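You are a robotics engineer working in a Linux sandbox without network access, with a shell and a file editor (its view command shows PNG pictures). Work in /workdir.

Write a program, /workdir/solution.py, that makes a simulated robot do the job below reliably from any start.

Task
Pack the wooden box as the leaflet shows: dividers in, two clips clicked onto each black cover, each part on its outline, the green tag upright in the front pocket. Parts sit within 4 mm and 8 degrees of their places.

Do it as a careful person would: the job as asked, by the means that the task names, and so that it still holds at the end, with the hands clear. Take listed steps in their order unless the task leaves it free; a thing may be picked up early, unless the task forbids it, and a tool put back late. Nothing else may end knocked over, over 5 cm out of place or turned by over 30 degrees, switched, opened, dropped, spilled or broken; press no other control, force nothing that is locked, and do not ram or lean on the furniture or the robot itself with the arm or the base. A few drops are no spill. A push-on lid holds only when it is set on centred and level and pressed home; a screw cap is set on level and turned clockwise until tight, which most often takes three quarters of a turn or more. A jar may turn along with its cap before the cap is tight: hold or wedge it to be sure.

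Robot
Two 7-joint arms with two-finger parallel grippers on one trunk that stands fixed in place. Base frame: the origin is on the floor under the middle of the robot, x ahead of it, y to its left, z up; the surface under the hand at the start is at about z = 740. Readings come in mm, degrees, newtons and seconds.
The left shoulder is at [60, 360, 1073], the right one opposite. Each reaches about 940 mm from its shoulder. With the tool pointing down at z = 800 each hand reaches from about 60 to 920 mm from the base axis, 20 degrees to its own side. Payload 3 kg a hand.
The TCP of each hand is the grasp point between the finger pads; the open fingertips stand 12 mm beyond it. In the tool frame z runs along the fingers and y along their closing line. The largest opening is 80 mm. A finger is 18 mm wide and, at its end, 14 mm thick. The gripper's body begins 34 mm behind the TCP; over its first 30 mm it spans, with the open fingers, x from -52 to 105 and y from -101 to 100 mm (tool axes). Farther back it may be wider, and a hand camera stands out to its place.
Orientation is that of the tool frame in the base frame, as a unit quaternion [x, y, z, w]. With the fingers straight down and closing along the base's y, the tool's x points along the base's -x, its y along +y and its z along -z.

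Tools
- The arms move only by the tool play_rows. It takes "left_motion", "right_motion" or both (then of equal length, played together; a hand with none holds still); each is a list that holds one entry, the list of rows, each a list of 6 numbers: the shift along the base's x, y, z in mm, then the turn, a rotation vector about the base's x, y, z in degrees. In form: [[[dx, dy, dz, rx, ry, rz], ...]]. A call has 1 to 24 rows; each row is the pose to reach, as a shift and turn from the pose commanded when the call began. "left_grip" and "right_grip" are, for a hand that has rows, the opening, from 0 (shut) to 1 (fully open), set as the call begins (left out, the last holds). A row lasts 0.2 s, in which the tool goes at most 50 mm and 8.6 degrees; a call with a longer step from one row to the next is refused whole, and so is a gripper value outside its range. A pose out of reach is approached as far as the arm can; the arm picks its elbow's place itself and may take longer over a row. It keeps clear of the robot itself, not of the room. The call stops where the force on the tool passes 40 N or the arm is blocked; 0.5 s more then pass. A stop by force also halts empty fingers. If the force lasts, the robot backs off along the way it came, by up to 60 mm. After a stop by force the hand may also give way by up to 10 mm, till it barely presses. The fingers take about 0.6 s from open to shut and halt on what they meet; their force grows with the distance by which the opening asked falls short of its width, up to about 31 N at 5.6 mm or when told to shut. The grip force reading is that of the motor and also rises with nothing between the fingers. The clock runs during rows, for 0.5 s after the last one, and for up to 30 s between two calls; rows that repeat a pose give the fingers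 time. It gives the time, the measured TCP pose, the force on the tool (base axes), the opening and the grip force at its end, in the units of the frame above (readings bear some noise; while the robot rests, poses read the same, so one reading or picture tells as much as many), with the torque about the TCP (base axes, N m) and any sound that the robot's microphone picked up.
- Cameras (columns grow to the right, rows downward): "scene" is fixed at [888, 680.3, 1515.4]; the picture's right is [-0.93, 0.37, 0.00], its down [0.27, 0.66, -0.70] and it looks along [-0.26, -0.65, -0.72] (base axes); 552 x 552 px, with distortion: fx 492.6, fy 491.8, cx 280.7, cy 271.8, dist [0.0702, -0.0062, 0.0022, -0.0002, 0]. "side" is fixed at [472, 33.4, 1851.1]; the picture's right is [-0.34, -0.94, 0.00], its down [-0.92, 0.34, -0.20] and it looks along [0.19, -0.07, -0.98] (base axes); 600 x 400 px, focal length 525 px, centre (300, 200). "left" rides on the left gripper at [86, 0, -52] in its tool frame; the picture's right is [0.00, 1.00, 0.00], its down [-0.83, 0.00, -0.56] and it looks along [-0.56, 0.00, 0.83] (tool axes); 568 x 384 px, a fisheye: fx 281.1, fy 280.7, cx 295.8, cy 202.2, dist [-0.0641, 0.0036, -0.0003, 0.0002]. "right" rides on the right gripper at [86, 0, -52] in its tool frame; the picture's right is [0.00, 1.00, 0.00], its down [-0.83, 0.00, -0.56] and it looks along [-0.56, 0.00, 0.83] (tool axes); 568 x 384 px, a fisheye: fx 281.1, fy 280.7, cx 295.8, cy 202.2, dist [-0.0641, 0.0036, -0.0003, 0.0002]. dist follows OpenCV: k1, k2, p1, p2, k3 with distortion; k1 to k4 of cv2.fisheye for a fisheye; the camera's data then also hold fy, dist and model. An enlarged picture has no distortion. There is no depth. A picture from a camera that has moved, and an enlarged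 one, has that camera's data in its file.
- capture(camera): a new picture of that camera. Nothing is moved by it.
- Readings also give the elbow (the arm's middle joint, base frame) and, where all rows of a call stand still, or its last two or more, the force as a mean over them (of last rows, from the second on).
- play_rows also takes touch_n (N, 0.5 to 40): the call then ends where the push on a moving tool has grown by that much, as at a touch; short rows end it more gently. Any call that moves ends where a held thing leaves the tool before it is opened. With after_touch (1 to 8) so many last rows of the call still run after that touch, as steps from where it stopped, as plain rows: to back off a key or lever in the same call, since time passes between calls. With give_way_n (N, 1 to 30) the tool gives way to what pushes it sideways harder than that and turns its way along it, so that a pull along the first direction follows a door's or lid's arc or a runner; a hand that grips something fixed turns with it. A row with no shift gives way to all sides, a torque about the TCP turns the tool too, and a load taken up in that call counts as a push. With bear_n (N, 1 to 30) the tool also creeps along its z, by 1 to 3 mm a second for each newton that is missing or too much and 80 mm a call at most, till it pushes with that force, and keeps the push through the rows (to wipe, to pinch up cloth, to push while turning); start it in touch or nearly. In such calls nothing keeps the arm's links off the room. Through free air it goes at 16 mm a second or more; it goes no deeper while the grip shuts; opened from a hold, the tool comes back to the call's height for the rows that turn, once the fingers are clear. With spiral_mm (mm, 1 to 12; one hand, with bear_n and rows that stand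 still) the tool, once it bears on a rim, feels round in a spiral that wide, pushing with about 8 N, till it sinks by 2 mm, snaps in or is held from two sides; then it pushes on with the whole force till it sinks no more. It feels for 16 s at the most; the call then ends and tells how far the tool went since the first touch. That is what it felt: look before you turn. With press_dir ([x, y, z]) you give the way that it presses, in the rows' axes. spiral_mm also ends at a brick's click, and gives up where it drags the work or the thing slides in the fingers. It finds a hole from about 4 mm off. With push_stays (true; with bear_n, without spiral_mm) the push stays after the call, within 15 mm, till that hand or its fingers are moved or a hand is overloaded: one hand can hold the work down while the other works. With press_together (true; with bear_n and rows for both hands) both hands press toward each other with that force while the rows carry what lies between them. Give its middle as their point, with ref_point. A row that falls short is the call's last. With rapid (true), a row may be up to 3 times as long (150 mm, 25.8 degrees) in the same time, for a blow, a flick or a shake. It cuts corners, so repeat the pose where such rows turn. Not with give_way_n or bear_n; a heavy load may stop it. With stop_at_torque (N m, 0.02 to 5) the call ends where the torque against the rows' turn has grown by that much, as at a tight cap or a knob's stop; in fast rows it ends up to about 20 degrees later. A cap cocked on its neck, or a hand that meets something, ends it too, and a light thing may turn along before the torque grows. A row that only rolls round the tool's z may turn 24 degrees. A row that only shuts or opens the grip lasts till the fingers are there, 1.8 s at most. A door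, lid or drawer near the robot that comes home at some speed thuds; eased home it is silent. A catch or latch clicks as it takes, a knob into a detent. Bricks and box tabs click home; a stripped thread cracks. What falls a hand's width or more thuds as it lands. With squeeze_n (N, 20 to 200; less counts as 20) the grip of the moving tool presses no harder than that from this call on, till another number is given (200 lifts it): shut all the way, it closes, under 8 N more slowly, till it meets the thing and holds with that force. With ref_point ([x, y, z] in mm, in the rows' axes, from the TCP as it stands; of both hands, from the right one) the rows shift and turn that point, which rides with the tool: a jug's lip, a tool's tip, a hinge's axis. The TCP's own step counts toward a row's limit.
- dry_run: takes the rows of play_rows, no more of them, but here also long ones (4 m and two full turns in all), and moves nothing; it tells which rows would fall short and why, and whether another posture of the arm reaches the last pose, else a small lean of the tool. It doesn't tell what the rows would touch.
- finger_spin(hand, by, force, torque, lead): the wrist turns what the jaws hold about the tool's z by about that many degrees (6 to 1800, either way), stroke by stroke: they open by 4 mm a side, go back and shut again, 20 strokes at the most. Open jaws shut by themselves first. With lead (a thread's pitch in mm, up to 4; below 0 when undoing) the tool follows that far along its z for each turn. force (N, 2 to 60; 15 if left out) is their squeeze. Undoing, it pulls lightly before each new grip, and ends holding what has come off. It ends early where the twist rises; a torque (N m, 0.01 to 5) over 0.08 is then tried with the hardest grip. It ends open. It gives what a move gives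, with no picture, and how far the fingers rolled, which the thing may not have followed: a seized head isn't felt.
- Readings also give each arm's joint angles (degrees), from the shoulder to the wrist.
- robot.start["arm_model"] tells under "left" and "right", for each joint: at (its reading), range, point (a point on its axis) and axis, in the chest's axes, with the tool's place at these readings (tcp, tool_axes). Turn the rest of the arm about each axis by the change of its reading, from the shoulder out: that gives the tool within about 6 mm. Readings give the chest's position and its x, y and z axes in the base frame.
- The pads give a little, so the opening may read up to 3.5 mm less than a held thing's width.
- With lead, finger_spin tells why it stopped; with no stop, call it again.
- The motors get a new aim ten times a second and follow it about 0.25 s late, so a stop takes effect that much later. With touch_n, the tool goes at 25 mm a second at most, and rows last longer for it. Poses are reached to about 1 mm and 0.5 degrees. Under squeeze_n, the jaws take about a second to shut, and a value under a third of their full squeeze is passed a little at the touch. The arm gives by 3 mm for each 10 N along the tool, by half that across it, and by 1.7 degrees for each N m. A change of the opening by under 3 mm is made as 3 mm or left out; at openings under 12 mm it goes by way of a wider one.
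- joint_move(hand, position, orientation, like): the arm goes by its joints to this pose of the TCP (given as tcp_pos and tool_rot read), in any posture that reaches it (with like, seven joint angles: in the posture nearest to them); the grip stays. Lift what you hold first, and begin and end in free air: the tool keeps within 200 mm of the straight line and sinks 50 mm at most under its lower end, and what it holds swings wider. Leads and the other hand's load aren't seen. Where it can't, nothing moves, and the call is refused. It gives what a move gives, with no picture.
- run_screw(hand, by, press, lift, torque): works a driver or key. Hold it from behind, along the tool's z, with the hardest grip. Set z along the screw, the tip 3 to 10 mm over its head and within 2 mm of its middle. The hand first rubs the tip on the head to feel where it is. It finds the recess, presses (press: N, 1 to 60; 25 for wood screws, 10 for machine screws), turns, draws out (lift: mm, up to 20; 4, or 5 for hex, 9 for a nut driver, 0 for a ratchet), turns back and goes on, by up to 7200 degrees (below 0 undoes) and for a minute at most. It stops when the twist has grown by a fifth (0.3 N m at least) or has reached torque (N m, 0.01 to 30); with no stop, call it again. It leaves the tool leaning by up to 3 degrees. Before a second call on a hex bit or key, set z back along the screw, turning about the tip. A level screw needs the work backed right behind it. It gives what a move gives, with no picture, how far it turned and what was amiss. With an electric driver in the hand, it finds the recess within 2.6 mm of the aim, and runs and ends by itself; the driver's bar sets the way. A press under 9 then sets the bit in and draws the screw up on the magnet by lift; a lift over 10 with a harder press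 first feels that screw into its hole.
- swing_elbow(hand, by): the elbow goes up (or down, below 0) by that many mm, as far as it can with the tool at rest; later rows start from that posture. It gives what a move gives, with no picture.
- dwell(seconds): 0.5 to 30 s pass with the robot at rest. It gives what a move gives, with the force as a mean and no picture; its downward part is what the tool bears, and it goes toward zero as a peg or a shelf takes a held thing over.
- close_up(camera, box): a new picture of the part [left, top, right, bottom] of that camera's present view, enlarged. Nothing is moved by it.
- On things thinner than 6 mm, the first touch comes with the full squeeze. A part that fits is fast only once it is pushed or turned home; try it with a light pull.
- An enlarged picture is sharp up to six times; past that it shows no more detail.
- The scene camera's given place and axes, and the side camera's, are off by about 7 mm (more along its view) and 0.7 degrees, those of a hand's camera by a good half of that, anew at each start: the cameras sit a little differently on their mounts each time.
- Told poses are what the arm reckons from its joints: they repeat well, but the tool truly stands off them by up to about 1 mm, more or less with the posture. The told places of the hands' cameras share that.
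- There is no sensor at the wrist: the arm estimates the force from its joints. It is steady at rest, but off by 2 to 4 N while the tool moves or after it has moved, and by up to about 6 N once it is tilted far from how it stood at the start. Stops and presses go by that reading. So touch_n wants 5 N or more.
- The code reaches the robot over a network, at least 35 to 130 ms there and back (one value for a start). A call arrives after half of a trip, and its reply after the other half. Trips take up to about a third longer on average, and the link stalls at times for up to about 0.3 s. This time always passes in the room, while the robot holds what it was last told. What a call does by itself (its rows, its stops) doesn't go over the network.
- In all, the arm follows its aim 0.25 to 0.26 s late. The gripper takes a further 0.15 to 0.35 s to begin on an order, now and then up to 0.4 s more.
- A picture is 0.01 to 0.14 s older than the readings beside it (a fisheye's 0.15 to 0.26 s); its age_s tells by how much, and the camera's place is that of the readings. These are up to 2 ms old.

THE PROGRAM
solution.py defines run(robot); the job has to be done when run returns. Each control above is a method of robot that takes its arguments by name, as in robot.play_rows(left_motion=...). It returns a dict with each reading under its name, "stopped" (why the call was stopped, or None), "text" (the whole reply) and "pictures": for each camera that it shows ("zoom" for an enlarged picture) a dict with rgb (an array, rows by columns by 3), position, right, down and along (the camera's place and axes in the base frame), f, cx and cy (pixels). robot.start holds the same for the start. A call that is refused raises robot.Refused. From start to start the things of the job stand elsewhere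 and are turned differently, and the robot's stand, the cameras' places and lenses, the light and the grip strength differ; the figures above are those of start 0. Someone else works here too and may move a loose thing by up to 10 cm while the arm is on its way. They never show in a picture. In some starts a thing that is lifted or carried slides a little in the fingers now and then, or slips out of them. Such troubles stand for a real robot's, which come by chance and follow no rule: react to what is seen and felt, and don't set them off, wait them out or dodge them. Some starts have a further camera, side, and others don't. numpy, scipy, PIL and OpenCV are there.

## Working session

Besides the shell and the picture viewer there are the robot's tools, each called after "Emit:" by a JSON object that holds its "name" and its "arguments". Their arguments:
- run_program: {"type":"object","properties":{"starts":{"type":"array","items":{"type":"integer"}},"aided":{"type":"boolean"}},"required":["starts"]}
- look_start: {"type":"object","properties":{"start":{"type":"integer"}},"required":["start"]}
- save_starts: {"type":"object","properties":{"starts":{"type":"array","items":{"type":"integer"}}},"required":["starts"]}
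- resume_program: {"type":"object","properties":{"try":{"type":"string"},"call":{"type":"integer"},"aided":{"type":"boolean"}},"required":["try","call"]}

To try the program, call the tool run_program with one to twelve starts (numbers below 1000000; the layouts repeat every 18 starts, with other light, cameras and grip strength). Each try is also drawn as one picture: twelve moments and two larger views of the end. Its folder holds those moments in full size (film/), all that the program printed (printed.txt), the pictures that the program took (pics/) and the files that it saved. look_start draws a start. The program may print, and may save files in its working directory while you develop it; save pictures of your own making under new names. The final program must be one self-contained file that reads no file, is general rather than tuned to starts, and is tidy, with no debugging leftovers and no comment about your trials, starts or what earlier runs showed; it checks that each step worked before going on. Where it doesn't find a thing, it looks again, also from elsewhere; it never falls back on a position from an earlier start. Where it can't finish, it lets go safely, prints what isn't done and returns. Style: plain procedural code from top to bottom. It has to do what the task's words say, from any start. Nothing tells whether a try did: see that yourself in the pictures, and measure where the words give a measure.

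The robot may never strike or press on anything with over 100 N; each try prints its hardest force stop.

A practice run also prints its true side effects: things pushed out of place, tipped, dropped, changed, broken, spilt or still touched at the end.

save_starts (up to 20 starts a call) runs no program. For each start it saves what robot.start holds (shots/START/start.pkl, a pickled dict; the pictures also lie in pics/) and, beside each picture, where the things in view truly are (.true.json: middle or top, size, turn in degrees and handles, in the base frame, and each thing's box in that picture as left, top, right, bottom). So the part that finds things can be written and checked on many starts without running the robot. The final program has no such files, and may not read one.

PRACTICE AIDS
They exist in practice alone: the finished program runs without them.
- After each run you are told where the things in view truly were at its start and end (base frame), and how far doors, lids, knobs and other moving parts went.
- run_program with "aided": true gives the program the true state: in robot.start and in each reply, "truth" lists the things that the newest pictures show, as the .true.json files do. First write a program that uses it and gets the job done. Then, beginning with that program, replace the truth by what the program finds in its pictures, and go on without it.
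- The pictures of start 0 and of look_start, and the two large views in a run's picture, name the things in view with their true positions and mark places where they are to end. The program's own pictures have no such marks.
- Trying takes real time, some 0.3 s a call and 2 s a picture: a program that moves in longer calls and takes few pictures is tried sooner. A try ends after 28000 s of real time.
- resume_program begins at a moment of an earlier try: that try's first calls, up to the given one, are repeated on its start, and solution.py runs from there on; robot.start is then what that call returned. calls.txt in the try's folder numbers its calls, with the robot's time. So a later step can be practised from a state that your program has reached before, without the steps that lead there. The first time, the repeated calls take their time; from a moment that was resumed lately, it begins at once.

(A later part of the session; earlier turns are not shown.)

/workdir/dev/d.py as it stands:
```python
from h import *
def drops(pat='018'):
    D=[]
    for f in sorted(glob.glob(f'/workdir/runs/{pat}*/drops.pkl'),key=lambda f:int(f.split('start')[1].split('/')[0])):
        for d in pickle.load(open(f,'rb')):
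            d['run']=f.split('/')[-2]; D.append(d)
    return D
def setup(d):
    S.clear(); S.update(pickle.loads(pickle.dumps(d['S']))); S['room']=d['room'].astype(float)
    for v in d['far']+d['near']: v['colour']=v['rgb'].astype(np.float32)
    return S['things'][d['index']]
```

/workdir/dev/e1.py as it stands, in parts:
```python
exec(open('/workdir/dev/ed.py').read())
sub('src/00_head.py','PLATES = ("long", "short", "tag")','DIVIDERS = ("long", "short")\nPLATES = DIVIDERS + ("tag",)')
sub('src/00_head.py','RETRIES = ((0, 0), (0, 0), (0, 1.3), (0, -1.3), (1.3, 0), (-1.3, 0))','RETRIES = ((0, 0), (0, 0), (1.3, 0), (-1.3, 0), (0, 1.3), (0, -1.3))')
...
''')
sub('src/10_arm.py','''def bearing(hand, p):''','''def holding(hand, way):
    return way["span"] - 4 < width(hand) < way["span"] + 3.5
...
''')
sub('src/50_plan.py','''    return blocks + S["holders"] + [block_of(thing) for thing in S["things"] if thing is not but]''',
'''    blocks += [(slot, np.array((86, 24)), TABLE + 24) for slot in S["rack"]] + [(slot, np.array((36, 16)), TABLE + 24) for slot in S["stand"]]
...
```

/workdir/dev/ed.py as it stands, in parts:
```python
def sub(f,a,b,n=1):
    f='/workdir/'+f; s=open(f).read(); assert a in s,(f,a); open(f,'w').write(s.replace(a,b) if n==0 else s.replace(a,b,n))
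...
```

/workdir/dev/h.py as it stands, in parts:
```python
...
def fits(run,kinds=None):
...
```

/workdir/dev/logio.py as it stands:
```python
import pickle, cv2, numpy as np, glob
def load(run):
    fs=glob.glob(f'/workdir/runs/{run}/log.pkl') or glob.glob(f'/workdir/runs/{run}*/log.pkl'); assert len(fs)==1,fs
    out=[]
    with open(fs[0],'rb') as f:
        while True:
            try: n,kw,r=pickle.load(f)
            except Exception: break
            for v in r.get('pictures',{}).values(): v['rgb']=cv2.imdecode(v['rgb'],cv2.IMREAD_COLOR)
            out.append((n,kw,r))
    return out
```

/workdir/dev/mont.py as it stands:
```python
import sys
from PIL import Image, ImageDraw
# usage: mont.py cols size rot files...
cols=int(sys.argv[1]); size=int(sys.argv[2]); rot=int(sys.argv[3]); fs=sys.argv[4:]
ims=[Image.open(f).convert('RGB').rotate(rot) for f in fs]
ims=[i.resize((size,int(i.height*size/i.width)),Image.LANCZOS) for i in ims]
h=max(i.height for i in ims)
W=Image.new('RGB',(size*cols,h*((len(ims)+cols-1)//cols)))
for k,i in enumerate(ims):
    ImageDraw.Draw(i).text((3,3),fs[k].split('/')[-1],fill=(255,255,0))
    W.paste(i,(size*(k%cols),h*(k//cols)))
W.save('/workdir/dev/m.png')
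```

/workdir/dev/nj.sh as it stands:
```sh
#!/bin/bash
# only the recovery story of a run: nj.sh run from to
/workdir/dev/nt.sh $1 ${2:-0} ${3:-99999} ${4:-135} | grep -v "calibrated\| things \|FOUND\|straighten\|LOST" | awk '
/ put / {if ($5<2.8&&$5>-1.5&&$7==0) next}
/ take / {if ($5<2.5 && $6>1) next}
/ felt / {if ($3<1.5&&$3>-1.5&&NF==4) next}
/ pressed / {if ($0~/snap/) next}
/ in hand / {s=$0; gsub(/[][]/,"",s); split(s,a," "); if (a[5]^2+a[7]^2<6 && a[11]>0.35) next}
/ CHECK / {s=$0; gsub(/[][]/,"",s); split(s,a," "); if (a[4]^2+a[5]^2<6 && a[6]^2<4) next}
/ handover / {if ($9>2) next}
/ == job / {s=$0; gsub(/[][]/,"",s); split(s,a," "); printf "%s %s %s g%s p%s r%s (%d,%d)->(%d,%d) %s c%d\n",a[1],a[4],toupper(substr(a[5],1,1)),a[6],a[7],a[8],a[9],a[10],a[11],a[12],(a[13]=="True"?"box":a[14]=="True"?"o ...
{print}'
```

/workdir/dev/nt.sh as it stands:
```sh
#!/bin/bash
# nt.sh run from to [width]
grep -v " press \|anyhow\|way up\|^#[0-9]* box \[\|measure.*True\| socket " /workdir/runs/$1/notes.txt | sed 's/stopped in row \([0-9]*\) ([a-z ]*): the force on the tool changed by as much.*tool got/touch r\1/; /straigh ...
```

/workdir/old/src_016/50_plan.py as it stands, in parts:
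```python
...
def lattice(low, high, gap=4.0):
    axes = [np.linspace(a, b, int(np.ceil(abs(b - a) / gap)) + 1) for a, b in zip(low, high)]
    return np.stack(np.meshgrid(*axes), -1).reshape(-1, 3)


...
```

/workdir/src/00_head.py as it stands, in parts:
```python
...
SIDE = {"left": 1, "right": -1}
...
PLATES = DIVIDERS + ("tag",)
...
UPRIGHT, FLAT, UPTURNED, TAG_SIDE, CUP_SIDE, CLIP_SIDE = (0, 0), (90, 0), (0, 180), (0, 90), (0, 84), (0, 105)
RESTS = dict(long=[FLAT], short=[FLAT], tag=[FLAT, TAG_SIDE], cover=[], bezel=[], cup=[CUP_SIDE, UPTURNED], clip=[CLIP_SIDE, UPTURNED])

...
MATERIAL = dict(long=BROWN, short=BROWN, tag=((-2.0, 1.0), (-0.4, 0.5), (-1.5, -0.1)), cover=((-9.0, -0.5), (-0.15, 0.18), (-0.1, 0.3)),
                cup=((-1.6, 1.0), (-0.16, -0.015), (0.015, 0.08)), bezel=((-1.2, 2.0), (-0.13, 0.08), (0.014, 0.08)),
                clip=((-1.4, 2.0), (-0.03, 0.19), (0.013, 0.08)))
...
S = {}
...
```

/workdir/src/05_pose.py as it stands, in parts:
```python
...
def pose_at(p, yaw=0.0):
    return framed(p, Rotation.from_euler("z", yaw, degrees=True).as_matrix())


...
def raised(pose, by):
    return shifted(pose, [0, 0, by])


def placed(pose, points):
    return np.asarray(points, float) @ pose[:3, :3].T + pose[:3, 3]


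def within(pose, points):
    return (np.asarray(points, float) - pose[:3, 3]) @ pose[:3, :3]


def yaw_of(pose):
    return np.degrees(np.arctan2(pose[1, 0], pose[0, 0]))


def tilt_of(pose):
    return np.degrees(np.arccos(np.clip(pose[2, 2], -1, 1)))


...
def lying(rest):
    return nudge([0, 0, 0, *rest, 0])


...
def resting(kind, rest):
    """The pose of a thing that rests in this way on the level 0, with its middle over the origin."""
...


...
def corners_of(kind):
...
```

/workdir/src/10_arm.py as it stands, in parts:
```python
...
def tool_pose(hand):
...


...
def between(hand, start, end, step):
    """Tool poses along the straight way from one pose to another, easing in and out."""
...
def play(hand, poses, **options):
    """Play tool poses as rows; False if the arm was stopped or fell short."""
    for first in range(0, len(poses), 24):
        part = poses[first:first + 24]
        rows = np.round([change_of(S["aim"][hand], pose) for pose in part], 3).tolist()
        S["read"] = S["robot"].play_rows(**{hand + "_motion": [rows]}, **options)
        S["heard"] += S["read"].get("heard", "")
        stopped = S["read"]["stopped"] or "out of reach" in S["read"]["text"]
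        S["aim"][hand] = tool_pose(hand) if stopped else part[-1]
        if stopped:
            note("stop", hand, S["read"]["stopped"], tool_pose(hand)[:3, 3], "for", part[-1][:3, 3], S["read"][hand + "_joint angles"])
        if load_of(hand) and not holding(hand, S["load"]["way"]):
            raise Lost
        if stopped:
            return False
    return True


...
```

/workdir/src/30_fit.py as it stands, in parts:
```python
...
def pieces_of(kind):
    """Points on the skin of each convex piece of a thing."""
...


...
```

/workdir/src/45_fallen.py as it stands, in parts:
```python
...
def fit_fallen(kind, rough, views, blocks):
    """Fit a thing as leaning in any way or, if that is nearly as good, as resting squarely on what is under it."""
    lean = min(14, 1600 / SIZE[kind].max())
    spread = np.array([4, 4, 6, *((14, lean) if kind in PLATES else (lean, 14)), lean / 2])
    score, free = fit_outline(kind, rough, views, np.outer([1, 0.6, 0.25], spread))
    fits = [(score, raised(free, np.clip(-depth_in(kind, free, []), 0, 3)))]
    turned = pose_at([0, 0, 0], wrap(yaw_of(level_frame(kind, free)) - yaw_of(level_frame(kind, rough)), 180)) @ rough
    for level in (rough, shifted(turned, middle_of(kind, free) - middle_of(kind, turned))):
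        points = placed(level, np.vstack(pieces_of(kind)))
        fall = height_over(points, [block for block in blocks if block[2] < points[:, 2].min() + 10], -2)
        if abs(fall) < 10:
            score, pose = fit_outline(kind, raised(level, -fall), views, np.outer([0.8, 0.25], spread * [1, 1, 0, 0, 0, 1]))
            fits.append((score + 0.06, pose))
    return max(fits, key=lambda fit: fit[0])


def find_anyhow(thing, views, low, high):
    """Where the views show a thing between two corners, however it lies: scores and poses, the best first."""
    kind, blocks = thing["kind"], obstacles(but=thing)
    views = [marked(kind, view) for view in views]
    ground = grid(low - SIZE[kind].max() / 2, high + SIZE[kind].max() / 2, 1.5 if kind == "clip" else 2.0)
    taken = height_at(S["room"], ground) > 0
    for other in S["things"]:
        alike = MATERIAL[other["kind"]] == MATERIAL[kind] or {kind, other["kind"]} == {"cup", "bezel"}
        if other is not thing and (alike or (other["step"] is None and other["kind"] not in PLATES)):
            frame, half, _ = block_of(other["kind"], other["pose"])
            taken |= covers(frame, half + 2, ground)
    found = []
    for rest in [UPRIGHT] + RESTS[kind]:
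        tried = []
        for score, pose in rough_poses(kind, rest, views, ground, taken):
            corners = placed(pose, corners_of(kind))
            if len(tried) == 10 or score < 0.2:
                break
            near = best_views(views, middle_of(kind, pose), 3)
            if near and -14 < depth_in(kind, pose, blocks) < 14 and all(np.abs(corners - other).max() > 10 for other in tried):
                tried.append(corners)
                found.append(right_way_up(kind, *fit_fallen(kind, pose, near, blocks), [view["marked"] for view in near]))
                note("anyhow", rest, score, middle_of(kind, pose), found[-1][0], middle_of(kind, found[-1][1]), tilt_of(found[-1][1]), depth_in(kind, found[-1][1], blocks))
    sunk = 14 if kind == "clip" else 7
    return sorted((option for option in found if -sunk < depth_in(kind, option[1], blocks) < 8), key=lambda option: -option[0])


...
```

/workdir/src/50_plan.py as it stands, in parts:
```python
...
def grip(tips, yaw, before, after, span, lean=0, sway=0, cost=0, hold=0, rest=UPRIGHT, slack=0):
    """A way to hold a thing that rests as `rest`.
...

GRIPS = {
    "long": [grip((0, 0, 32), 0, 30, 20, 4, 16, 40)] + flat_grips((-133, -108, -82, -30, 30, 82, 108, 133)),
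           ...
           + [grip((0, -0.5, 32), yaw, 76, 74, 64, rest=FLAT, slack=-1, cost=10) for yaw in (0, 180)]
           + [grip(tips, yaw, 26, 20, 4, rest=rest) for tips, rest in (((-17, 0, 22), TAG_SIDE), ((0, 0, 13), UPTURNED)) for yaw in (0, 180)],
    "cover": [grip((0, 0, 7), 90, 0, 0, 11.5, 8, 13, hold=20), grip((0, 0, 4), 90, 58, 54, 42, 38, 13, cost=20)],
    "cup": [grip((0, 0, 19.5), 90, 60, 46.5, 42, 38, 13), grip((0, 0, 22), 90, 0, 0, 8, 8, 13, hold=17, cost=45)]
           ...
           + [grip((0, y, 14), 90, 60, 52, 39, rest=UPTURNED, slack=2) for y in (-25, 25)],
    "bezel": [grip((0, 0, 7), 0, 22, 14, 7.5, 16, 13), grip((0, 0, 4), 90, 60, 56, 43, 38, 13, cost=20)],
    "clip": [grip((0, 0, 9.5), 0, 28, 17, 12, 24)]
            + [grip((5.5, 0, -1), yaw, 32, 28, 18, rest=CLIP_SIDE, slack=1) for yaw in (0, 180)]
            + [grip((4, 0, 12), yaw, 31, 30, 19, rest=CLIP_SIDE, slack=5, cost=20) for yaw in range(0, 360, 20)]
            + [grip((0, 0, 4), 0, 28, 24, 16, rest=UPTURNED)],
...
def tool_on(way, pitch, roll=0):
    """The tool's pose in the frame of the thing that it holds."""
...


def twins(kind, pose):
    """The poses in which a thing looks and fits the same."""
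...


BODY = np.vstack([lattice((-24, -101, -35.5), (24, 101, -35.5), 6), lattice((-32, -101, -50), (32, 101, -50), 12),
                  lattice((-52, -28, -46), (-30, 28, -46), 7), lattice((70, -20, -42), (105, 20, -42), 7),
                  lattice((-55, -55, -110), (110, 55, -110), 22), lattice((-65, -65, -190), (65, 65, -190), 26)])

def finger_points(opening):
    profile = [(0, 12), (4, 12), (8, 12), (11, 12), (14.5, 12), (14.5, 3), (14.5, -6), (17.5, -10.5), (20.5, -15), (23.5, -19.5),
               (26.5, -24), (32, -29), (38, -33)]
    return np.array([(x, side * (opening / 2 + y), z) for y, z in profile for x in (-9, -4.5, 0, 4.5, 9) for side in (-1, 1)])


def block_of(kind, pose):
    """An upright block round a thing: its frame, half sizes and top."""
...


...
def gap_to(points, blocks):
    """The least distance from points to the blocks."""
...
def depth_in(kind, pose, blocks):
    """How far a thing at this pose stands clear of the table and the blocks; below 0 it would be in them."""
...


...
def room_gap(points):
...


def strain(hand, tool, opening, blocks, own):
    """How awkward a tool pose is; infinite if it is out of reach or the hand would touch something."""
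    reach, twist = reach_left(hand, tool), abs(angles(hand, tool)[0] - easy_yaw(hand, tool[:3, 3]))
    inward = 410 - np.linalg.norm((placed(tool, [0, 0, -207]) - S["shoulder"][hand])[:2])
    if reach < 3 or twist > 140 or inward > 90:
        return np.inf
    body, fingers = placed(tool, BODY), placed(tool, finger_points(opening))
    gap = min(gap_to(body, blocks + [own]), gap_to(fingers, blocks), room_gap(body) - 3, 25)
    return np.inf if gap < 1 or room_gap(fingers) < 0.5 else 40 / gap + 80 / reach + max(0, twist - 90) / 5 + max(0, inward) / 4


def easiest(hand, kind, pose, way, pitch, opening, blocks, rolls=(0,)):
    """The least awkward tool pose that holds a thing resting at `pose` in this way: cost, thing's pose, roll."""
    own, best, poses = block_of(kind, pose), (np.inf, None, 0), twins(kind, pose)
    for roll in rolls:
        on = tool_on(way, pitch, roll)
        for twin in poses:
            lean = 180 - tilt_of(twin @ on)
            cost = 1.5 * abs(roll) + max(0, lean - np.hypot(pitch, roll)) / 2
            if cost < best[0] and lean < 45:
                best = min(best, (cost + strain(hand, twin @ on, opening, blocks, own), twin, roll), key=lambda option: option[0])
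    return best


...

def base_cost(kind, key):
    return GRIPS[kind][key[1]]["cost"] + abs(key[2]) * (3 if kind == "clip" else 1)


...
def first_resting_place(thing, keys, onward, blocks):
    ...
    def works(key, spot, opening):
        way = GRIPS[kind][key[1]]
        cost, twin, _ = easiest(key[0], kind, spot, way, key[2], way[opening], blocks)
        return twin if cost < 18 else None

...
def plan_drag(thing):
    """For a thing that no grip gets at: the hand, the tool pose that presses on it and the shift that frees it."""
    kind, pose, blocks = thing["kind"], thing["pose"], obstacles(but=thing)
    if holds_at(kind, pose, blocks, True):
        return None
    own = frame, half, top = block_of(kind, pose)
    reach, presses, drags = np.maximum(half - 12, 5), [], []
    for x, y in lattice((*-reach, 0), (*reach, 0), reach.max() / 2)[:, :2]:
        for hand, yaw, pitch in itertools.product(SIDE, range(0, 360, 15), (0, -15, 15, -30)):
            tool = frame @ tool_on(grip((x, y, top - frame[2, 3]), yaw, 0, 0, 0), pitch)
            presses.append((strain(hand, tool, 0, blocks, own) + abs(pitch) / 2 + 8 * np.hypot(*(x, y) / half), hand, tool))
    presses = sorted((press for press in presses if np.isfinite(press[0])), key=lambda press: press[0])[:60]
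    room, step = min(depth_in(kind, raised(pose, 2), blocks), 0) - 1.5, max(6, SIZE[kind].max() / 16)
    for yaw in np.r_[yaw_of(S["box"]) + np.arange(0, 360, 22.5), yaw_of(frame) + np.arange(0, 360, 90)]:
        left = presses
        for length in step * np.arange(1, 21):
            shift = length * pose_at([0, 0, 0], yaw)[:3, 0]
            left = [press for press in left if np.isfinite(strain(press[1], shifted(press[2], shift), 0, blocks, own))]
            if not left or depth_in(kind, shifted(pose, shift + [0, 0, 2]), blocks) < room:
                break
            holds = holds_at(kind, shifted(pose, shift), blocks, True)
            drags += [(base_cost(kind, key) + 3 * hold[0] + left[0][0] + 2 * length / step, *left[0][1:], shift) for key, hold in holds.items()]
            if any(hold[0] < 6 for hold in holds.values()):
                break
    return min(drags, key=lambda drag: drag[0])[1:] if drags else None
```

```bash
cd /workdir; bash dev/nt.sh 021_start15 200 330 150; echo; bash dev/nj.sh 021_start15 330 1200 130 | head -60
```

```text
#208 take clip left 0.30 10.50 0.80
#209 INJECT clip 0 20
#210 LOST clip [535.4 237.0 813.7]
#228 FOUND clip 0.90 [538.2 235.6 753.8] 0.11
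#228   truth True clip [538.0 236.0 752.0] err [0.2 -0.4 1.8] tilt 0 0.11 box [-83.1 302.7 3.8]
#228 == job clip left 0 0 0 [538.2 235.6] [565.0 -146.4] True False 11.94
#235 take clip left -0.17 10.50 -0.70
#239 in hand clip [1.3 0.1 0.6 -0.0 0.0 -0.0] 0.47 0.63 2.50
#254 pressed [-0.6 -0.4 -6.7] 9.60 
#261 in hand clip [-0.2 -0.1 0.0 0.0 0.0 -0.0] 0.47 0.47 0.11
#279 pressed [-0.2 0.6 -3.3] 10.00 
#287 in hand clip [-0.1 -0.0 0.1 -0.0 0.0 -0.0] 0.53 0.53 0.25
#303 pressed [-0.2 -0.3 -6.0] 10.40 
#311 in hand clip [-1.0 -1.4 -0.6 0.0 0.0 -0.0] 0.16 0.28 2.10
#318 put clip left 2.46 5.20 0
#321 == job clip left 0 0 0 [520.0 183.0] [562.0 -146.5] True False 11.86
#330 take clip left -0.20 10.70 0.20

#369 clip L g0 p0 r0 (607,322)->(556,-100) box c11
#419 CHECK cover [-3.6 0.6 -0.0] -0.77
#419 CHECK cover [-3.6 0.6 -0.0] -0.77
#419 cover R g0 p0 r0 (558,-121)->(562,-121) box c16
#443 clip L g0 p0 r0 (698,290)->(553,-37) box c16
#490 clip L g0 p-8 r0 (689,329)->(547,11) box c37
#499 INJECT clip 12 18
#542   truth True clip [620.0 73.0 748.0] err [-0.2 0.4 -0.1] tilt 105 105.00 box [-18.2 132.8 -2.1]
#542 == drag clip left [-90.8 -0.0 0.0] [621.2 78.2 771.2] [-56.0 45.3 0.0]
#550 felt 0.09 19.21 -0.40
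#569   truth True clip [617.0 75.0 748.0] err [-0.3 -0.5 -0.1] tilt 104 105.00 box [-21.7 134.5 -2.1]
#569 == drag clip left [-82.4 -0.0 0.0] [617.6 76.8 771.2] [-56.0 45.3 0.0]
#577 felt 1.99 19.21 -0.20
#609   truth True clip [611.0 78.0 748.0] err [-0.2 0.0 0.6] tilt 105 104.10 box [-26.9 138.5 -1.4]
#609 == drag clip left [-81.0 -0.0 0.0] [608.7 79.5 771.8] [-42.9 79.1 0.0]
#619 felt -0.66 19.76 -0.80
#651   truth True clip [604.0 85.0 748.0] err [0.4 -0.2 1.2] tilt 105 105.26 box [-32.6 146.0 -0.8]
#651 clip L g15 p0 r0 (594,78)->(531,143) aside c150
#704   truth True clip [520.0 142.0 748.0] err [-0.8 -0.1 -0.1] tilt 105 105.00 box [-111.5 211.6 -2.1]
#704 clip R g1 p0 r0 (530,141)->(520,143) over c73
#717 stop right stopped in row 15 (right hand): the held thing left the tool; the commanded pose is now the measured one [529.7 40
#760   truth True clip [511.0 174.0 748.0] err [-0.5 -0.4 -0.1] tilt 105 105.00 box [-117.8 244.8 -2.1]
#760 clip L g1 p0 r0 (509,185)->(520,141) over c61
#797 clip L g0 p0 r0 (520,141)->(548,9) box c11
#849 cup R g0 p0 r0 (474,-333)->(658,-111) box c20
#860 INJECT cup 11 17
#878   truth True cup [598.0 -225.0 755.0] err [-0.2 -0.7 0.0] tilt 0 0.00 box [-71.2 -161.7 5.0]
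#878 cup R g0 p8 r0 (866,-385)->(657,-112) box c33
#904 cup R g1 p0 r0 (597,-225)->(646,-1) box c52
#929 bezel R g0 p0 r0 (610,-469)->(753,-101) box c9
#954 CHECK bezel [-0.1 3.0 0.0] -0.56
#954 CHECK bezel [-0.1 3.0 0.0] -0.56
#954 bezel R g0 p0 r0 (753,-100)->(754,-103) box c15
#975 CHECK bezel [2.4 -0.6 0.0] -0.40
#975 bezel R g0 p0 r0 (718,-475)->(741,6) box c11
#985 in hand bezel [0.1 -0.3 3.3 -0.6 1.1 -0.2] 0.29 0.75 5.83
#1000 tag L g0 p0 r0 (784,304)->(621,130) aside c47
#1012 INJECT tag 8 16
#1031   truth True tag [706.0 222.0 778.0] err [0.5 -0.6 0.0] tilt 0 0.00 box [82.9 271.8 28.0]
#1031 tag R g1 p24 r0 (706,221)->(749,-170) box c67
#1038 stop right None [662.0 181.4 862.0] for [704.6 219.1 851.8]
#1039 stop right None [663.6 183.3 860.6] for [704.6 219.1 831.8]
#1075 CHECK bezel [2.0 -1.5 -0.0] -0.32
```

```bash
cd /workdir; awk -F'[# ]' '$2>=236 && $2<=345' runs/021_start15/notes.txt | grep -v "anyhow\| stop " | cut -c1-120; python - <<'E'
import sys; sys.path.insert(0,'dev')
from logio import load
L=load('021_start15')
for i in range(228,345,1):
    r=L[i][2]
    if r.get('pictures'):
        print(i,r['left_tcp_pos'],r['left_width'],[(t['centre'],t.get('tilt')) for t in r.get('truth') or [] if ('clip' in t['name'] and t['centre'][1]<250) or ('cover' in t['name'] and t['centre'][1]<-80)])
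E
```

```text
#239 in hand clip [1.3 0.1 0.6 -0.0 0.0 -0.0] 0.47 0.63 2.50
#240 box [-0.5 -0.4 -0.0] 0.88 0.24
#241 measure cover [0.1 0.5 0.2] 0.72 1.00 True
#242 socket [0.2 -0.5] 0.73 1.00
#247  press [-0.5 0.7 -7.1] 0.00 
#248  press [-0.6 0.6 -7.1] 1.40 
#249  press [-0.6 0.5 -7.1] 2.40 
#250  press [-0.7 0.4 -7.0] 4.20 
#251  press [-0.6 0.2 -6.9] 5.30 
#252  press [-0.5 -0.4 -6.9] 5.50 
#253  press [-0.5 -0.6 -6.8] 7.20 
#254  press [-0.6 -0.4 -6.7] 9.60 
#254 pressed [-0.6 -0.4 -6.7] 9.60 
#261 in hand clip [-0.2 -0.1 0.0 0.0 0.0 -0.0] 0.47 0.47 0.11
#262 box [-0.0 0.2 0.0] 0.91 0.25
#263 measure cover [-1.6 0.7 -0.3] 0.80 1.00 True
#264 socket [0.2 -0.4] 0.75 1.00
#269  press [0.1 0.9 -6.4] 0.00 
#270  press [-0.2 0.2 -5.6] 0.30 
#271  press [-0.1 0.4 -4.3] -0.40 
#272  press [-0.2 0.4 -3.8] 0.40 
#273  press [-0.4 -0.4 -3.8] 1.40 
#274  press [-0.6 -0.2 -3.7] 3.30 
#275  press [-0.4 -0.2 -3.6] 4.90 
#276  press [-0.4 -0.1 -3.5] 6.70 
#277  press [-0.4 0.1 -3.4] 8.60 
#278  press [-0.3 0.4 -3.4] 8.40 
#279  press [-0.2 0.6 -3.3] 10.00 
#279 pressed [-0.2 0.6 -3.3] 10.00 
#287 in hand clip [-0.1 -0.0 0.1 -0.0 0.0 -0.0] 0.53 0.53 0.25
#288 box [-0.0 -0.1 -0.0] 0.90 0.26
#289 measure cover [-0.8 -1.0 -0.2] 0.86 1.00 True
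#290 socket [0.2 -0.3] 0.75 1.00
#295  press [0.2 -0.1 -6.6] 0.00 
#296  press [-0.1 0.1 -6.6] 1.70 
#297  press [-0.4 0.5 -6.5] 3.50 
#298  press [-0.3 0.5 -6.5] 4.60 
#299  press [-0.3 0.5 -6.5] 6.30 
#300  press [-0.4 0.5 -6.4] 7.60 
#301  press [-0.3 0.2 -6.3] 8.50 
#302  press [-0.1 0.1 -6.3] 8.90 
#303  press [-0.2 -0.3 -6.0] 10.40 
#303 pressed [-0.2 -0.3 -6.0] 10.40 
#311 in hand clip [-1.0 -1.4 -0.6 0.0 0.0 -0.0] 0.16 0.28 2.10
#318 put clip left 2.46 5.20 0
#321 == job clip left 0 0 0 [520.0 183.0] [562.0 -146.5] True False 11.86
#324 measure clip [4.2 0.6 0.0] 0.82 1.00 True
#326 measure clip [-0.4 0.1 0.0] 0.83 1.00 True
#330 take clip left -0.20 10.70 0.20
#333 in hand clip [-0.6 0.1 -0.1 -0.0 -0.0 -0.0] 0.73 0.73 0.19
#334 box [-0.3 -0.0 0.1] 0.88 0.24
#335 measure cover [-1.2 -1.4 -0.8] 0.68 1.00 True
#336 socket [0.3 -0.5] 0.69 1.00
#340  press [-0.2 0.0 -5.9] 0.00 
#341  press [0.0 0.4 -4.7] 0.60 
#342  press [-0.1 0.0 -3.8] 1.00 
#343  press [0.0 0.2 -2.6] 1.30 
#344  press [-0.4 0.2 -1.7] 0.90 
#345  press [-0.4 0.2 -1.9] 1.00 Traceback (most recent call last):
  File "<stdin>", line 7, in <module>
KeyError: 'left_tcp_pos'
```

```bash
cd /workdir; ls runs/021_start15 | grep "^o0[23]" | tr '\n' ' '; python dev/mont.py 3 400 0 runs/021_start15/o0239_inhand.jpg runs/021_start15/o0241_measure.jpg runs/021_start15/o0242_socket.jpg runs/021_start15/o0261_inhand.jpg runs/021_start15/o0287_inhand.jpg runs/021_start15/o0311_inhand.jpg
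```

```text
o0204_measure.jpg o0218_box.jpg o0228_FOUND.jpg o0231_measure.jpg o0239_inhand.jpg o0240_box.jpg o0241_measure.jpg o0242_socket.jpg o0261_inhand.jpg o0262_box.jpg o0263_measure.jpg o0264_socket.jpg o0287_inhand.jpg o0288_box.jpg o0289_measure.jpg o0290_socket.jpg o0311_inhand.jpg o0324_measure.jpg o0326_measure.jpg o0333_inhand.jpg o0334_box.jpg o0335_measure.jpg o0336_socket.jpg o0368_box.jpg o0369_measure.jpg o0372_measure.jpg o0379_inhand.jpg o0380_box.jpg o0381_measure.jpg o0382_socket.jpg 
```

View /workdir/dev/m.png

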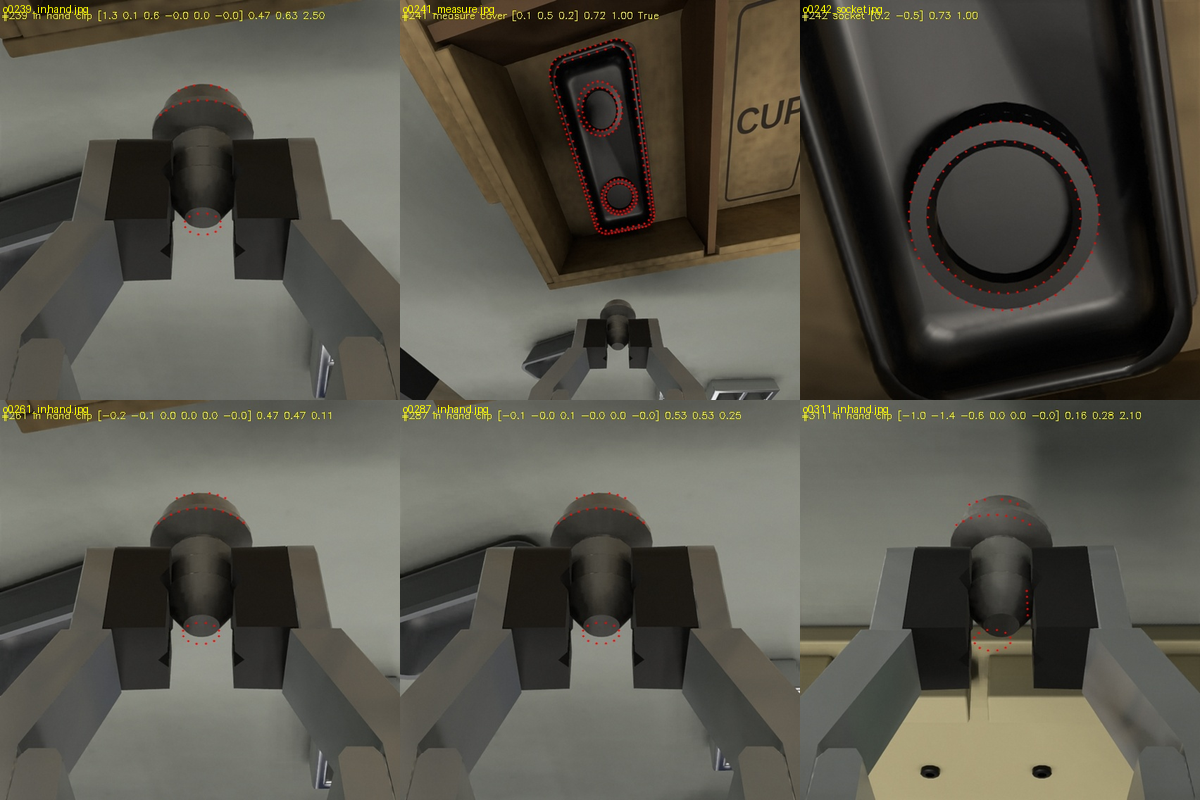

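```bash
cd /workdir; python - <<'E'
import sys; sys.path.insert(0,'dev')
from logio import load
L=load('021_start15')
for i in range(228,345,1):
    r=L[i][2]
    if r.get('truth') and 'left_tcp_pos' in r and (L[i+1][2].get('pictures') or i in(235,236,254,279,303)):
        print(i,r['left_tcp_pos'],r['left_width'],[(t['centre'],t.get('tilt')) for t in r.get('truth') or [] if ('clip' in t['name'] and t['centre'][1]<250) or ('cover' in t['name'] and t['centre'][1]<-80)])
E
```

```text
230 [536.6, 235.8, 821.8] 79.6 [([562.0, -122.0, 757.0], 0), ([538.0, 236.0, 752.0], 0)]
235 [538.1, 235.7, 763.2] 10.5 [([562.0, -122.0, 757.0], 0), ([538.0, 236.0, 752.0], 0)]
236 [537.9, 235.9, 774.9] 10.5 [([562.0, -122.0, 757.0], 0), ([538.0, 236.0, 764.0], 0)]
238 [559.2, -191.0, 842.2] 10.5 [([562.0, -122.0, 757.0], 0), ([559.0, -191.0, 829.0], 0)]
254 [565.2, -147.6, 787.7] 10.5 [([564.0, -122.0, 757.0], 0), ([565.0, -148.0, 775.0], 2)]
260 [558.0, -191.7, 853.0] 10.5 [([561.0, -121.0, 757.0], 0), ([558.0, -192.0, 841.0], 2)]
279 [563.2, -147.5, 784.4] 10.5 [([561.0, -123.0, 757.0], 0), ([563.0, -147.0, 772.0], 2)]
286 [556.4, -191.0, 863.0] 10.5 [([560.0, -122.0, 757.0], 0), ([556.0, -191.0, 850.0], 2)]
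303 [562.1, -148.9, 787.1] 10.5 [([560.0, -123.0, 757.0], 0), ([562.0, -149.0, 775.0], 4)]
310 [519.9, 183.8, 795.8] 10.5 [([559.0, -123.0, 757.0], 0), ([520.0, 184.0, 783.0], 4)]
323 [520.2, 183.7, 821.1] 79.8 [([559.0, -123.0, 757.0], 0), ([523.0, 184.0, 752.0], 0)]
325 [524.5, 184.0, 821.1] 79.8 [([559.0, -123.0, 757.0], 0), ([523.0, 184.0, 752.0], 0)]
332 [556.9, -191.0, 843.3] 10.7 [([559.0, -123.0, 757.0], 0), ([557.0, -190.0, 834.0], 1)]
```

```bash
cd /workdir; bash dev/nj.sh 021_start0 0 9000 130 | tail -22; cat dev/t13.py | head -40; ls runs/021_start0 | grep "state\|FOUND" | tail -12
```

```text
#311 cover L g0 p0 r0 (480,-129)->(773,83) box c15
#340 clip L g0 p0 r0 (472,285)->(639,90) box c11
#384 clip L g0 p0 r0 (665,384)->(687,88) box c12
#393 INJECT clip 1 16
#412   truth True clip [665.0 386.0 752.0] err [0.5 -0.4 0.0] tilt 0 0.00 box [-391.2 -67.7 2.0]
#412 clip L g0 p0 r0 (665,385)->(688,89) box c12
#467 CHECK cover [-2.9 -2.9 0.0] 0.51
#467 CHECK cover [-2.9 -2.9 0.0] 0.51
#467 cover L g0 p0 r0 (661,90)->(664,87) box c17
#488 clip L g0 p0 r0 (644,443)->(750,83) box c16
#497 INJECT clip 19 21
#516   truth True clip [770.0 51.0 758.0] err [-0.4 -0.4 -0.1] tilt 105 105.00 box [-62.9 51.7 7.9]
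#516 clip L g0 p0 r0 (727,401)->(749,82) box c22
#566 CHECK clip [36.8 -16.6 2.1] 70.09
#593 things
#623   truth False clip [770.0 51.0 758.0] err [-55.1 -60.6 4.0] tilt 105 0.00 box [0.0 0.0 12.0]
#654 things
#676   truth True clip [770.0 51.0 758.0] err [0.0 -0.5 -0.1] tilt 105 105.00 box [-62.9 52.2 7.9]
#676 CHECK clip [36.1 -15.6 2.1] 71.53
#707 things
#718   truth True clip [770.0 51.0 758.0] err [-0.2 -0.6 -0.1] tilt 105 105.00 box [-62.9 51.8 7.9]
#718 CHECK clip [36.0 -15.9 2.1] 71.49
from d import *
import h
from multiprocessing import Pool
D=drops(*sys.argv[3:4]); R=pickle.load(open(sys.argv[2] if len(sys.argv)>2 else '/tmp/res_near.pkl','rb'))
def describe(p):
    return '%s g%d p%d r%d %s c%d'%(p['hand'][0].upper(),p['key'][1],p['pitch'],p['roll'],'direct' if 'direct' in p else ('over>%s g%d '%(p['meeting'][0][0][0].upper(),p['meeting'][0][1]) if 'meeting' in p else 'aside')+'(%d,%d)'%tuple(p['end'][:2,3]),p['cost'])
def one(i):
    d=D[i]; thing=setup(d); k=d['kind']; c=np.array(d['t']['centre']); t0=time.time(); out='%d %s tilt %d z %d box %s:'%(i,k,d['t']['tilt'],c[2],within(S['box'],c)[:2].round())
    S['things']=[t for t in S['things'] if t is thing or not t.get('gone')]
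    thing['pose']=R[i]['near'][0][1]
    step=[s for s in steps_left() if STEPS[s][0]==k][0]
    try: goal=goal_of(step)
    except ValueError: goal=S['box']@seat_of(step)
    for it in range(5):
        p=plan([thing],goal)
        if p:
            out+=' | '+describe(p); thing['pose']=p['end']
            if 'direct' in p: break
        else:
            w=plan_drag(thing)
            if not w: out+=' | NONE'; break
            out+=' | drag %s %s %s'%(w[0][0].upper(),angles(w[0],w[1]).round(),w[2][:2].round()); thing['pose']=shifted(thing['pose'],w[2])
    return out+' %.0fs'%(time.time()-t0),it
if __name__=='__main__':
    cv2.setNumThreads(1); I=eval(sys.argv[1]); n=0
    with Pool(2) as P:
        for o,it in P.imap(one,I):
            if it or 'NONE' in o or len(I)<20 or ' r0' not in o: print(o,flush=True)
            else: n+=1
    print(n,'direct')
state0292.pkl
state0311.pkl
state0340.pkl
state0384.pkl
state0412.pkl
state0467.pkl
state0488.pkl
state0516.pkl
state0566.pkl
state0676.pkl
state0718.pkl
state0720.pkl
```

```bash
cd /workdir; cp -r src old/src_021; python - <<'E'
import sys; sys.path.insert(0,'dev')
from ed import sub,between
# aim after bear_n
sub('src/10_arm.py','''S["aim"][hand] = tool_pose(hand) if stopped else part[-1]''','''S["aim"][hand] = tool_pose(hand) if stopped or "bear_n" in options else part[-1]''')
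# rests
for f in ('00_head','50_plan'): sub('src/%s.py'%f,'TAG_SIDE','SIDEWAYS',0)
sub('src/00_head.py','cover=[], bezel=[], cup=[CUP_SIDE, UPTURNED], clip','cover=[SIDEWAYS], bezel=[SIDEWAYS],\n             cup=[CUP_SIDE, UPTURNED], clip')
sub('src/50_plan.py','''GRIPS = {''','''def sideways_grips(thickness):
    return [grip((-8, y, thickness / 2), yaw, 32, 28, thickness, rest=SIDEWAYS, slack=1, cost=10 - abs(y) / 4) for y in (-34, 0, 34) for yaw in (-90, 90)]


def scooping_grips():
    """Grips on a lying clip from every side, also off its middle, for where there is little room."""
    return [grip(np.array([4, 0, 12]) + lying(CLIP_SIDE)[:3, :3].T @ placed(pose_at([0, 0, 0], yaw), [off, 0, 0]), yaw, 31, 30, 19, 0 if off or yaw % 18 else 24,
                 rest=CLIP_SIDE, slack=5, cost=20 + 3 * abs(off)) for yaw in range(0, 360, 6) for off in (0, -3, 3)]


GRIPS = {''')
sub('src/50_plan.py','''grip((0, 0, 4), 90, 58, 54, 42, 38, 13, cost=20)],''','''grip((0, 0, 4), 90, 58, 54, 42, 38, 13, cost=20)] + sideways_grips(14),''')
sub('src/50_plan.py','''grip((0, 0, 4), 90, 60, 56, 43, 38, 13, cost=20)],''','''grip((0, 0, 4), 90, 60, 56, 43, 38, 13, cost=20)] + sideways_grips(17),''')
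between('src/50_plan.py','''            + [grip((4, 0, 12), yaw, 31''','}','''            + [grip((0, 0, 4), 0, 28, 24, 16, rest=UPTURNED)] + scooping_grips(),
''')
between('src/50_plan.py','def easiest(','def base_cost','''def as_resting(kind, pose, rest):
    """Those twins of a pose that come nearest to this way of resting."""
    poses = twins(kind, pose)
    tilts = [tilt_of(twin @ lying(rest).T) for twin in poses]
    return [twin for twin, tilt in zip(poses, tilts) if tilt < min(tilts) + 0.01 and tilt < 85]


def easiest(hand, poses, way, pitch, opening, blocks, own, rolls=(0,)):
    """The least awkward tool pose that holds a thing resting at one of `poses` in this way: cost, thing's pose, roll."""
    best = (np.inf, None, 0)
    for roll in rolls if poses else ():
        on = tool_on(way, pitch, roll)
        for twin in poses:
            lean = 180 - tilt_of(twin @ on)
            cost = 1.5 * abs(roll) + max(0, lean - np.hypot(pitch, roll)) / 2
            if cost < best[0] and lean < 45:
                best = min(best, (cost + strain(hand, twin @ on, opening, blocks, own), twin, roll), key=lambda option: option[0])
    return best


def holds_at(kind, pose, blocks, picking):
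    """For each hand, grip and pitch that works at a pose, the easiest tool pose there."""
    found, trapped = {}, kind in PLATES and tilt_of(pose) > 70 and depth_in(kind, raised(pose, 4), blocks) < -2.5
    own, poses = block_of(kind, pose), {rest: as_resting(kind, pose, rest) for rest in {way["rest"] for way in GRIPS[kind]}}
    for hand in () if trapped else SIDE:
        for k, way in enumerate(GRIPS[kind]):
            rolls = [r for r in (0, -5, 5, -9, 9, -13, 13, -20, 20, -30, 30, -40, 40) if abs(r) <= way["sway"] * picking]
            for pitch in (p for p in (0, -8, 8, -16, 16, -24, 24, -31, 31, -38, 38) if abs(p) <= way["lean"]):
                option = easiest(hand, poses[way["rest"]], way, pitch, way["before" if picking else "after"], blocks, own, rolls)
                if np.isfinite(option[0]):
                    found[hand, k, pitch] = option
    return found


''')
sub('src/50_plan.py','''easiest(key[0], kind, spot, way, key[2], way[opening], blocks)''','''easiest(key[0], as_resting(kind, spot, way["rest"]), way, key[2], way[opening], blocks, block_of(kind, spot))''')
between('src/50_plan.py','''    body, fingers = placed(tool, BODY)''','''def as_resting''','''    body, fingers = placed(tool, BODY), placed(tool, finger_points(opening))
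    gap = min(gap_to(fingers, blocks), 25)
    if gap >= 1:
        gap = min(gap, gap_to(body, blocks + [own]), room_gap(body) - 3)
    return np.inf if gap < 1 or room_gap(fingers) < 0.5 else 40 / gap + 80 / reach + max(0, twist - 90) / 5 + max(0, inward) / 4


''')
sub('src/50_plan.py','def finger_points','@functools.lru_cache\ndef finger_points')
# drag: box-aligned presses
sub('src/50_plan.py','''    for x, y in lattice((*-reach, 0), (*reach, 0), reach.max() / 2)[:, :2]:
        for hand, yaw, pitch in itertools.product(SIDE, range(0, 360, 15), (0, -15, 15, -30)):''','''    yaws = np.r_[np.arange(0, 360, 15), yaw_of(S["box"]) - yaw_of(frame) + np.arange(0, 360, 90)]
    for x, y in lattice((*-reach, 0), (*reach, 0), reach.max() / 2)[:, :2]:
        for hand, yaw, pitch in itertools.product(SIDE, yaws, (0, -15, 15, -30)):''')
# finder
sub('src/45_fallen.py','''            fits.append((score + 0.06, pose))''','''            apart = cdist(placed(pose, corners_of(kind)), placed(free, corners_of(kind))).min(1).max()
            fits.append((max(score + 0.06, fits[0][0] + 0.01 if apart < 5 and score > fits[0][0] - 0.2 else 0), pose))''')
sub('src/45_fallen.py','''def find_anyhow(''','''def alike(kind, other):
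    return MATERIAL[kind] == MATERIAL[other] or {kind, other} == {"cup", "bezel"}


def is_another(thing, pose):
    """Whether a fit at this pose has settled on another thing that is known."""
    points = placed(pose, np.vstack(pieces_of(thing["kind"])))
    for other in S["things"]:
        if other is not thing and alike(thing["kind"], other["kind"]):
            corners, local = corners_of(other["kind"]), within(other["pose"], points)
            if ((local > corners[0] - 5) & (local < corners[-1] + 5)).all(1).mean() > 0.6:
                return True
    return False


def find_anyhow(''')
sub('src/45_fallen.py','''        alike = MATERIAL[other["kind"]] == MATERIAL[kind] or {kind, other["kind"]} == {"cup", "bezel"}
        if other is not thing and (alike or (''','''        if other is not thing and (alike(kind, other["kind"]) or (''')
sub('src/45_fallen.py','''    return sorted((option for option in found if -sunk < depth_in(kind, option[1], blocks) < 8), key=lambda option: -option[0])''','''    found = [option for option in found if -sunk < depth_in(kind, option[1], blocks) < 8 and not is_another(thing, option[1])]
    return sorted(found, key=lambda option: -option[0])''')
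E
cat dev/h.py | head -30; cat dev/t10.py; cat dev/d.py
```

```text
import sys,glob,time
sys.path.insert(0,'/workdir/dev')
from logio import load
import numpy as np
np.set_printoptions(precision=2,suppress=True,linewidth=200)
for f in sorted(glob.glob('/workdir/src/*.py')): exec(compile(open(f).read(),f,'exec'))
def init(L):
    st=L[0][2]
    S.clear()
    S.update(read=st,aim={},heard='',box=None,things=[],rack=[],stand=[],load=None,lens={h:st['pictures'][h] for h in SIDE},shoulder={h:np.array(st['arm_model'][h]['point'][0])+st['chest position'] for h in SIDE})
    S['told mount']={h:np.linalg.inv(tool_pose(h))@told_camera(st['pictures'][h]) for h in SIDE}
    S['mount']={h:m.copy() for h,m in S['told mount'].items()}
def views(run):
    L=load(run); init(L); V=[]
    for i,(n,kw,r) in enumerate(L):
        if 'left_tcp_pos' in r: S['read']=r
        if n in('capture','close_up') and kw['camera'] in SIDE:
            v=view_of(kw['camera'],r['pictures']['zoom' if n=='close_up' else kw['camera']]); v['call']=i; v['kw']=kw; v['truth']=r.get('truth'); v['width']=width(kw['camera']); V.append(v)
    return L,V
def truth(run):
    import json
    s=int(run.split('start')[1])%18; T={}
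    for f in glob.glob(f'/workdir/shots/{s}/pics/*.true.json'):
        for t in json.load(open(f))['things']: T[(t['name'],tuple(t['centre']))]=t
    return list(T.values())
def save(ims,cols,size=None,name='m'):
    ims=[np.clip(i,0,255).astype(np.uint8) for i in ims]
    ims=[np.dstack([i]*3) if i.ndim==2 else i for i in ims]
    if size: ims=[cv2.resize(i,(size,int(i.shape[0]*size/i.shape[1])),interpolation=cv2.INTER_AREA) for i in ims]
    h=max(i.shape[0] for i in ims); w=max(i.shape[1] for i in ims)
from d import *
import h,d as dm
from multiprocessing import Pool
D=drops()
def one(i):
    d=D[i]; thing=setup(d); k=d['kind']; c=np.array(d['t']['centre']); t0=time.time(); out='%d %s tilt %d z %d:'%(i,k,d['t']['tilt'],c[2]); log=[]
    h.note=lambda *a,**kw: log.append(' '.join(str(np.round(x,2)) if isinstance(x,(float,np.ndarray)) else str(x) for x in a[1:]))
    p=d['p'][:2]; p=c[:2]+np.clip(p-c[:2],-140,140)
    res={}
    for name,V,m,r in(('far',d['far'],p,170),('near',d['near'],c[:2]+4,20)):
        if len(sys.argv)>2 and name not in sys.argv[2]: continue
        F=h.find_anyhow(thing,V,m-r,m+r); res[name]=F
        E=[np.linalg.norm(middle_of(k,P)-c) for q,P in F]
        rank=[j for j,e in enumerate(E) if e<20]
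        out+=' %s rank %s'%(name,rank[:1])+(' q%.2f e%.1f tilt%d'%(F[rank[0]][0],E[rank[0]],tilt_of(F[rank[0]][1])) if rank else '')
        wrong=[q for (q,P),e in zip(F,E) if e>=20 or abs(tilt_of(P)-d['t']['tilt'])>25]
        out+=' wrong %.2f |'%max(wrong,default=0)
        bad=not F or E[0]>(20 if name=='far' else 3) or (name=='near' and (abs(tilt_of(F[0][1])-d['t']['tilt'])>8 or F[0][0]<0.55))
        if bad: out+='BAD'
    if 'v' in sys.argv[-1]: out+=' true '+str(c)+'\n  '+'\n  '.join(log)
    return out+' %.0fs'%(time.time()-t0),res
if __name__=='__main__':
    cv2.setNumThreads(1)
    I=eval(sys.argv[1]); R={}
    with Pool(2) as P:
        for i,(o,res) in zip(I,P.imap(one,I)):
            R[i]=res
            if 'BAD' in o or len(I)<25: print(o,flush=True)
    pickle.dump(R,open('/tmp/res.pkl','wb'))
from h import *
def drops(pat='018'):
    D=[]
    for f in sorted(glob.glob(f'/workdir/runs/{pat}*/drops.pkl'),key=lambda f:int(f.split('start')[1].split('/')[0])):
        for d in pickle.load(open(f,'rb')):
            d['run']=f.split('/')[-2]; D.append(d)
    return D
def setup(d):
    S.clear(); S.update(pickle.loads(pickle.dumps(d['S']))); S['room']=d['room'].astype(float)
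    for v in d['far']+d['near']: v['colour']=v['rgb'].astype(np.float32)
    return S['things'][d['index']]
```

```bash
cd /workdir/dev; time python t10.py "range(82)" near 2>&1 | tail -20; cp /tmp/res.pkl /tmp/res_near.pkl
```

```text
Still running in the background as job /tmp/bash_jobs.1000/54632e4119d0 (pid 8317).
```

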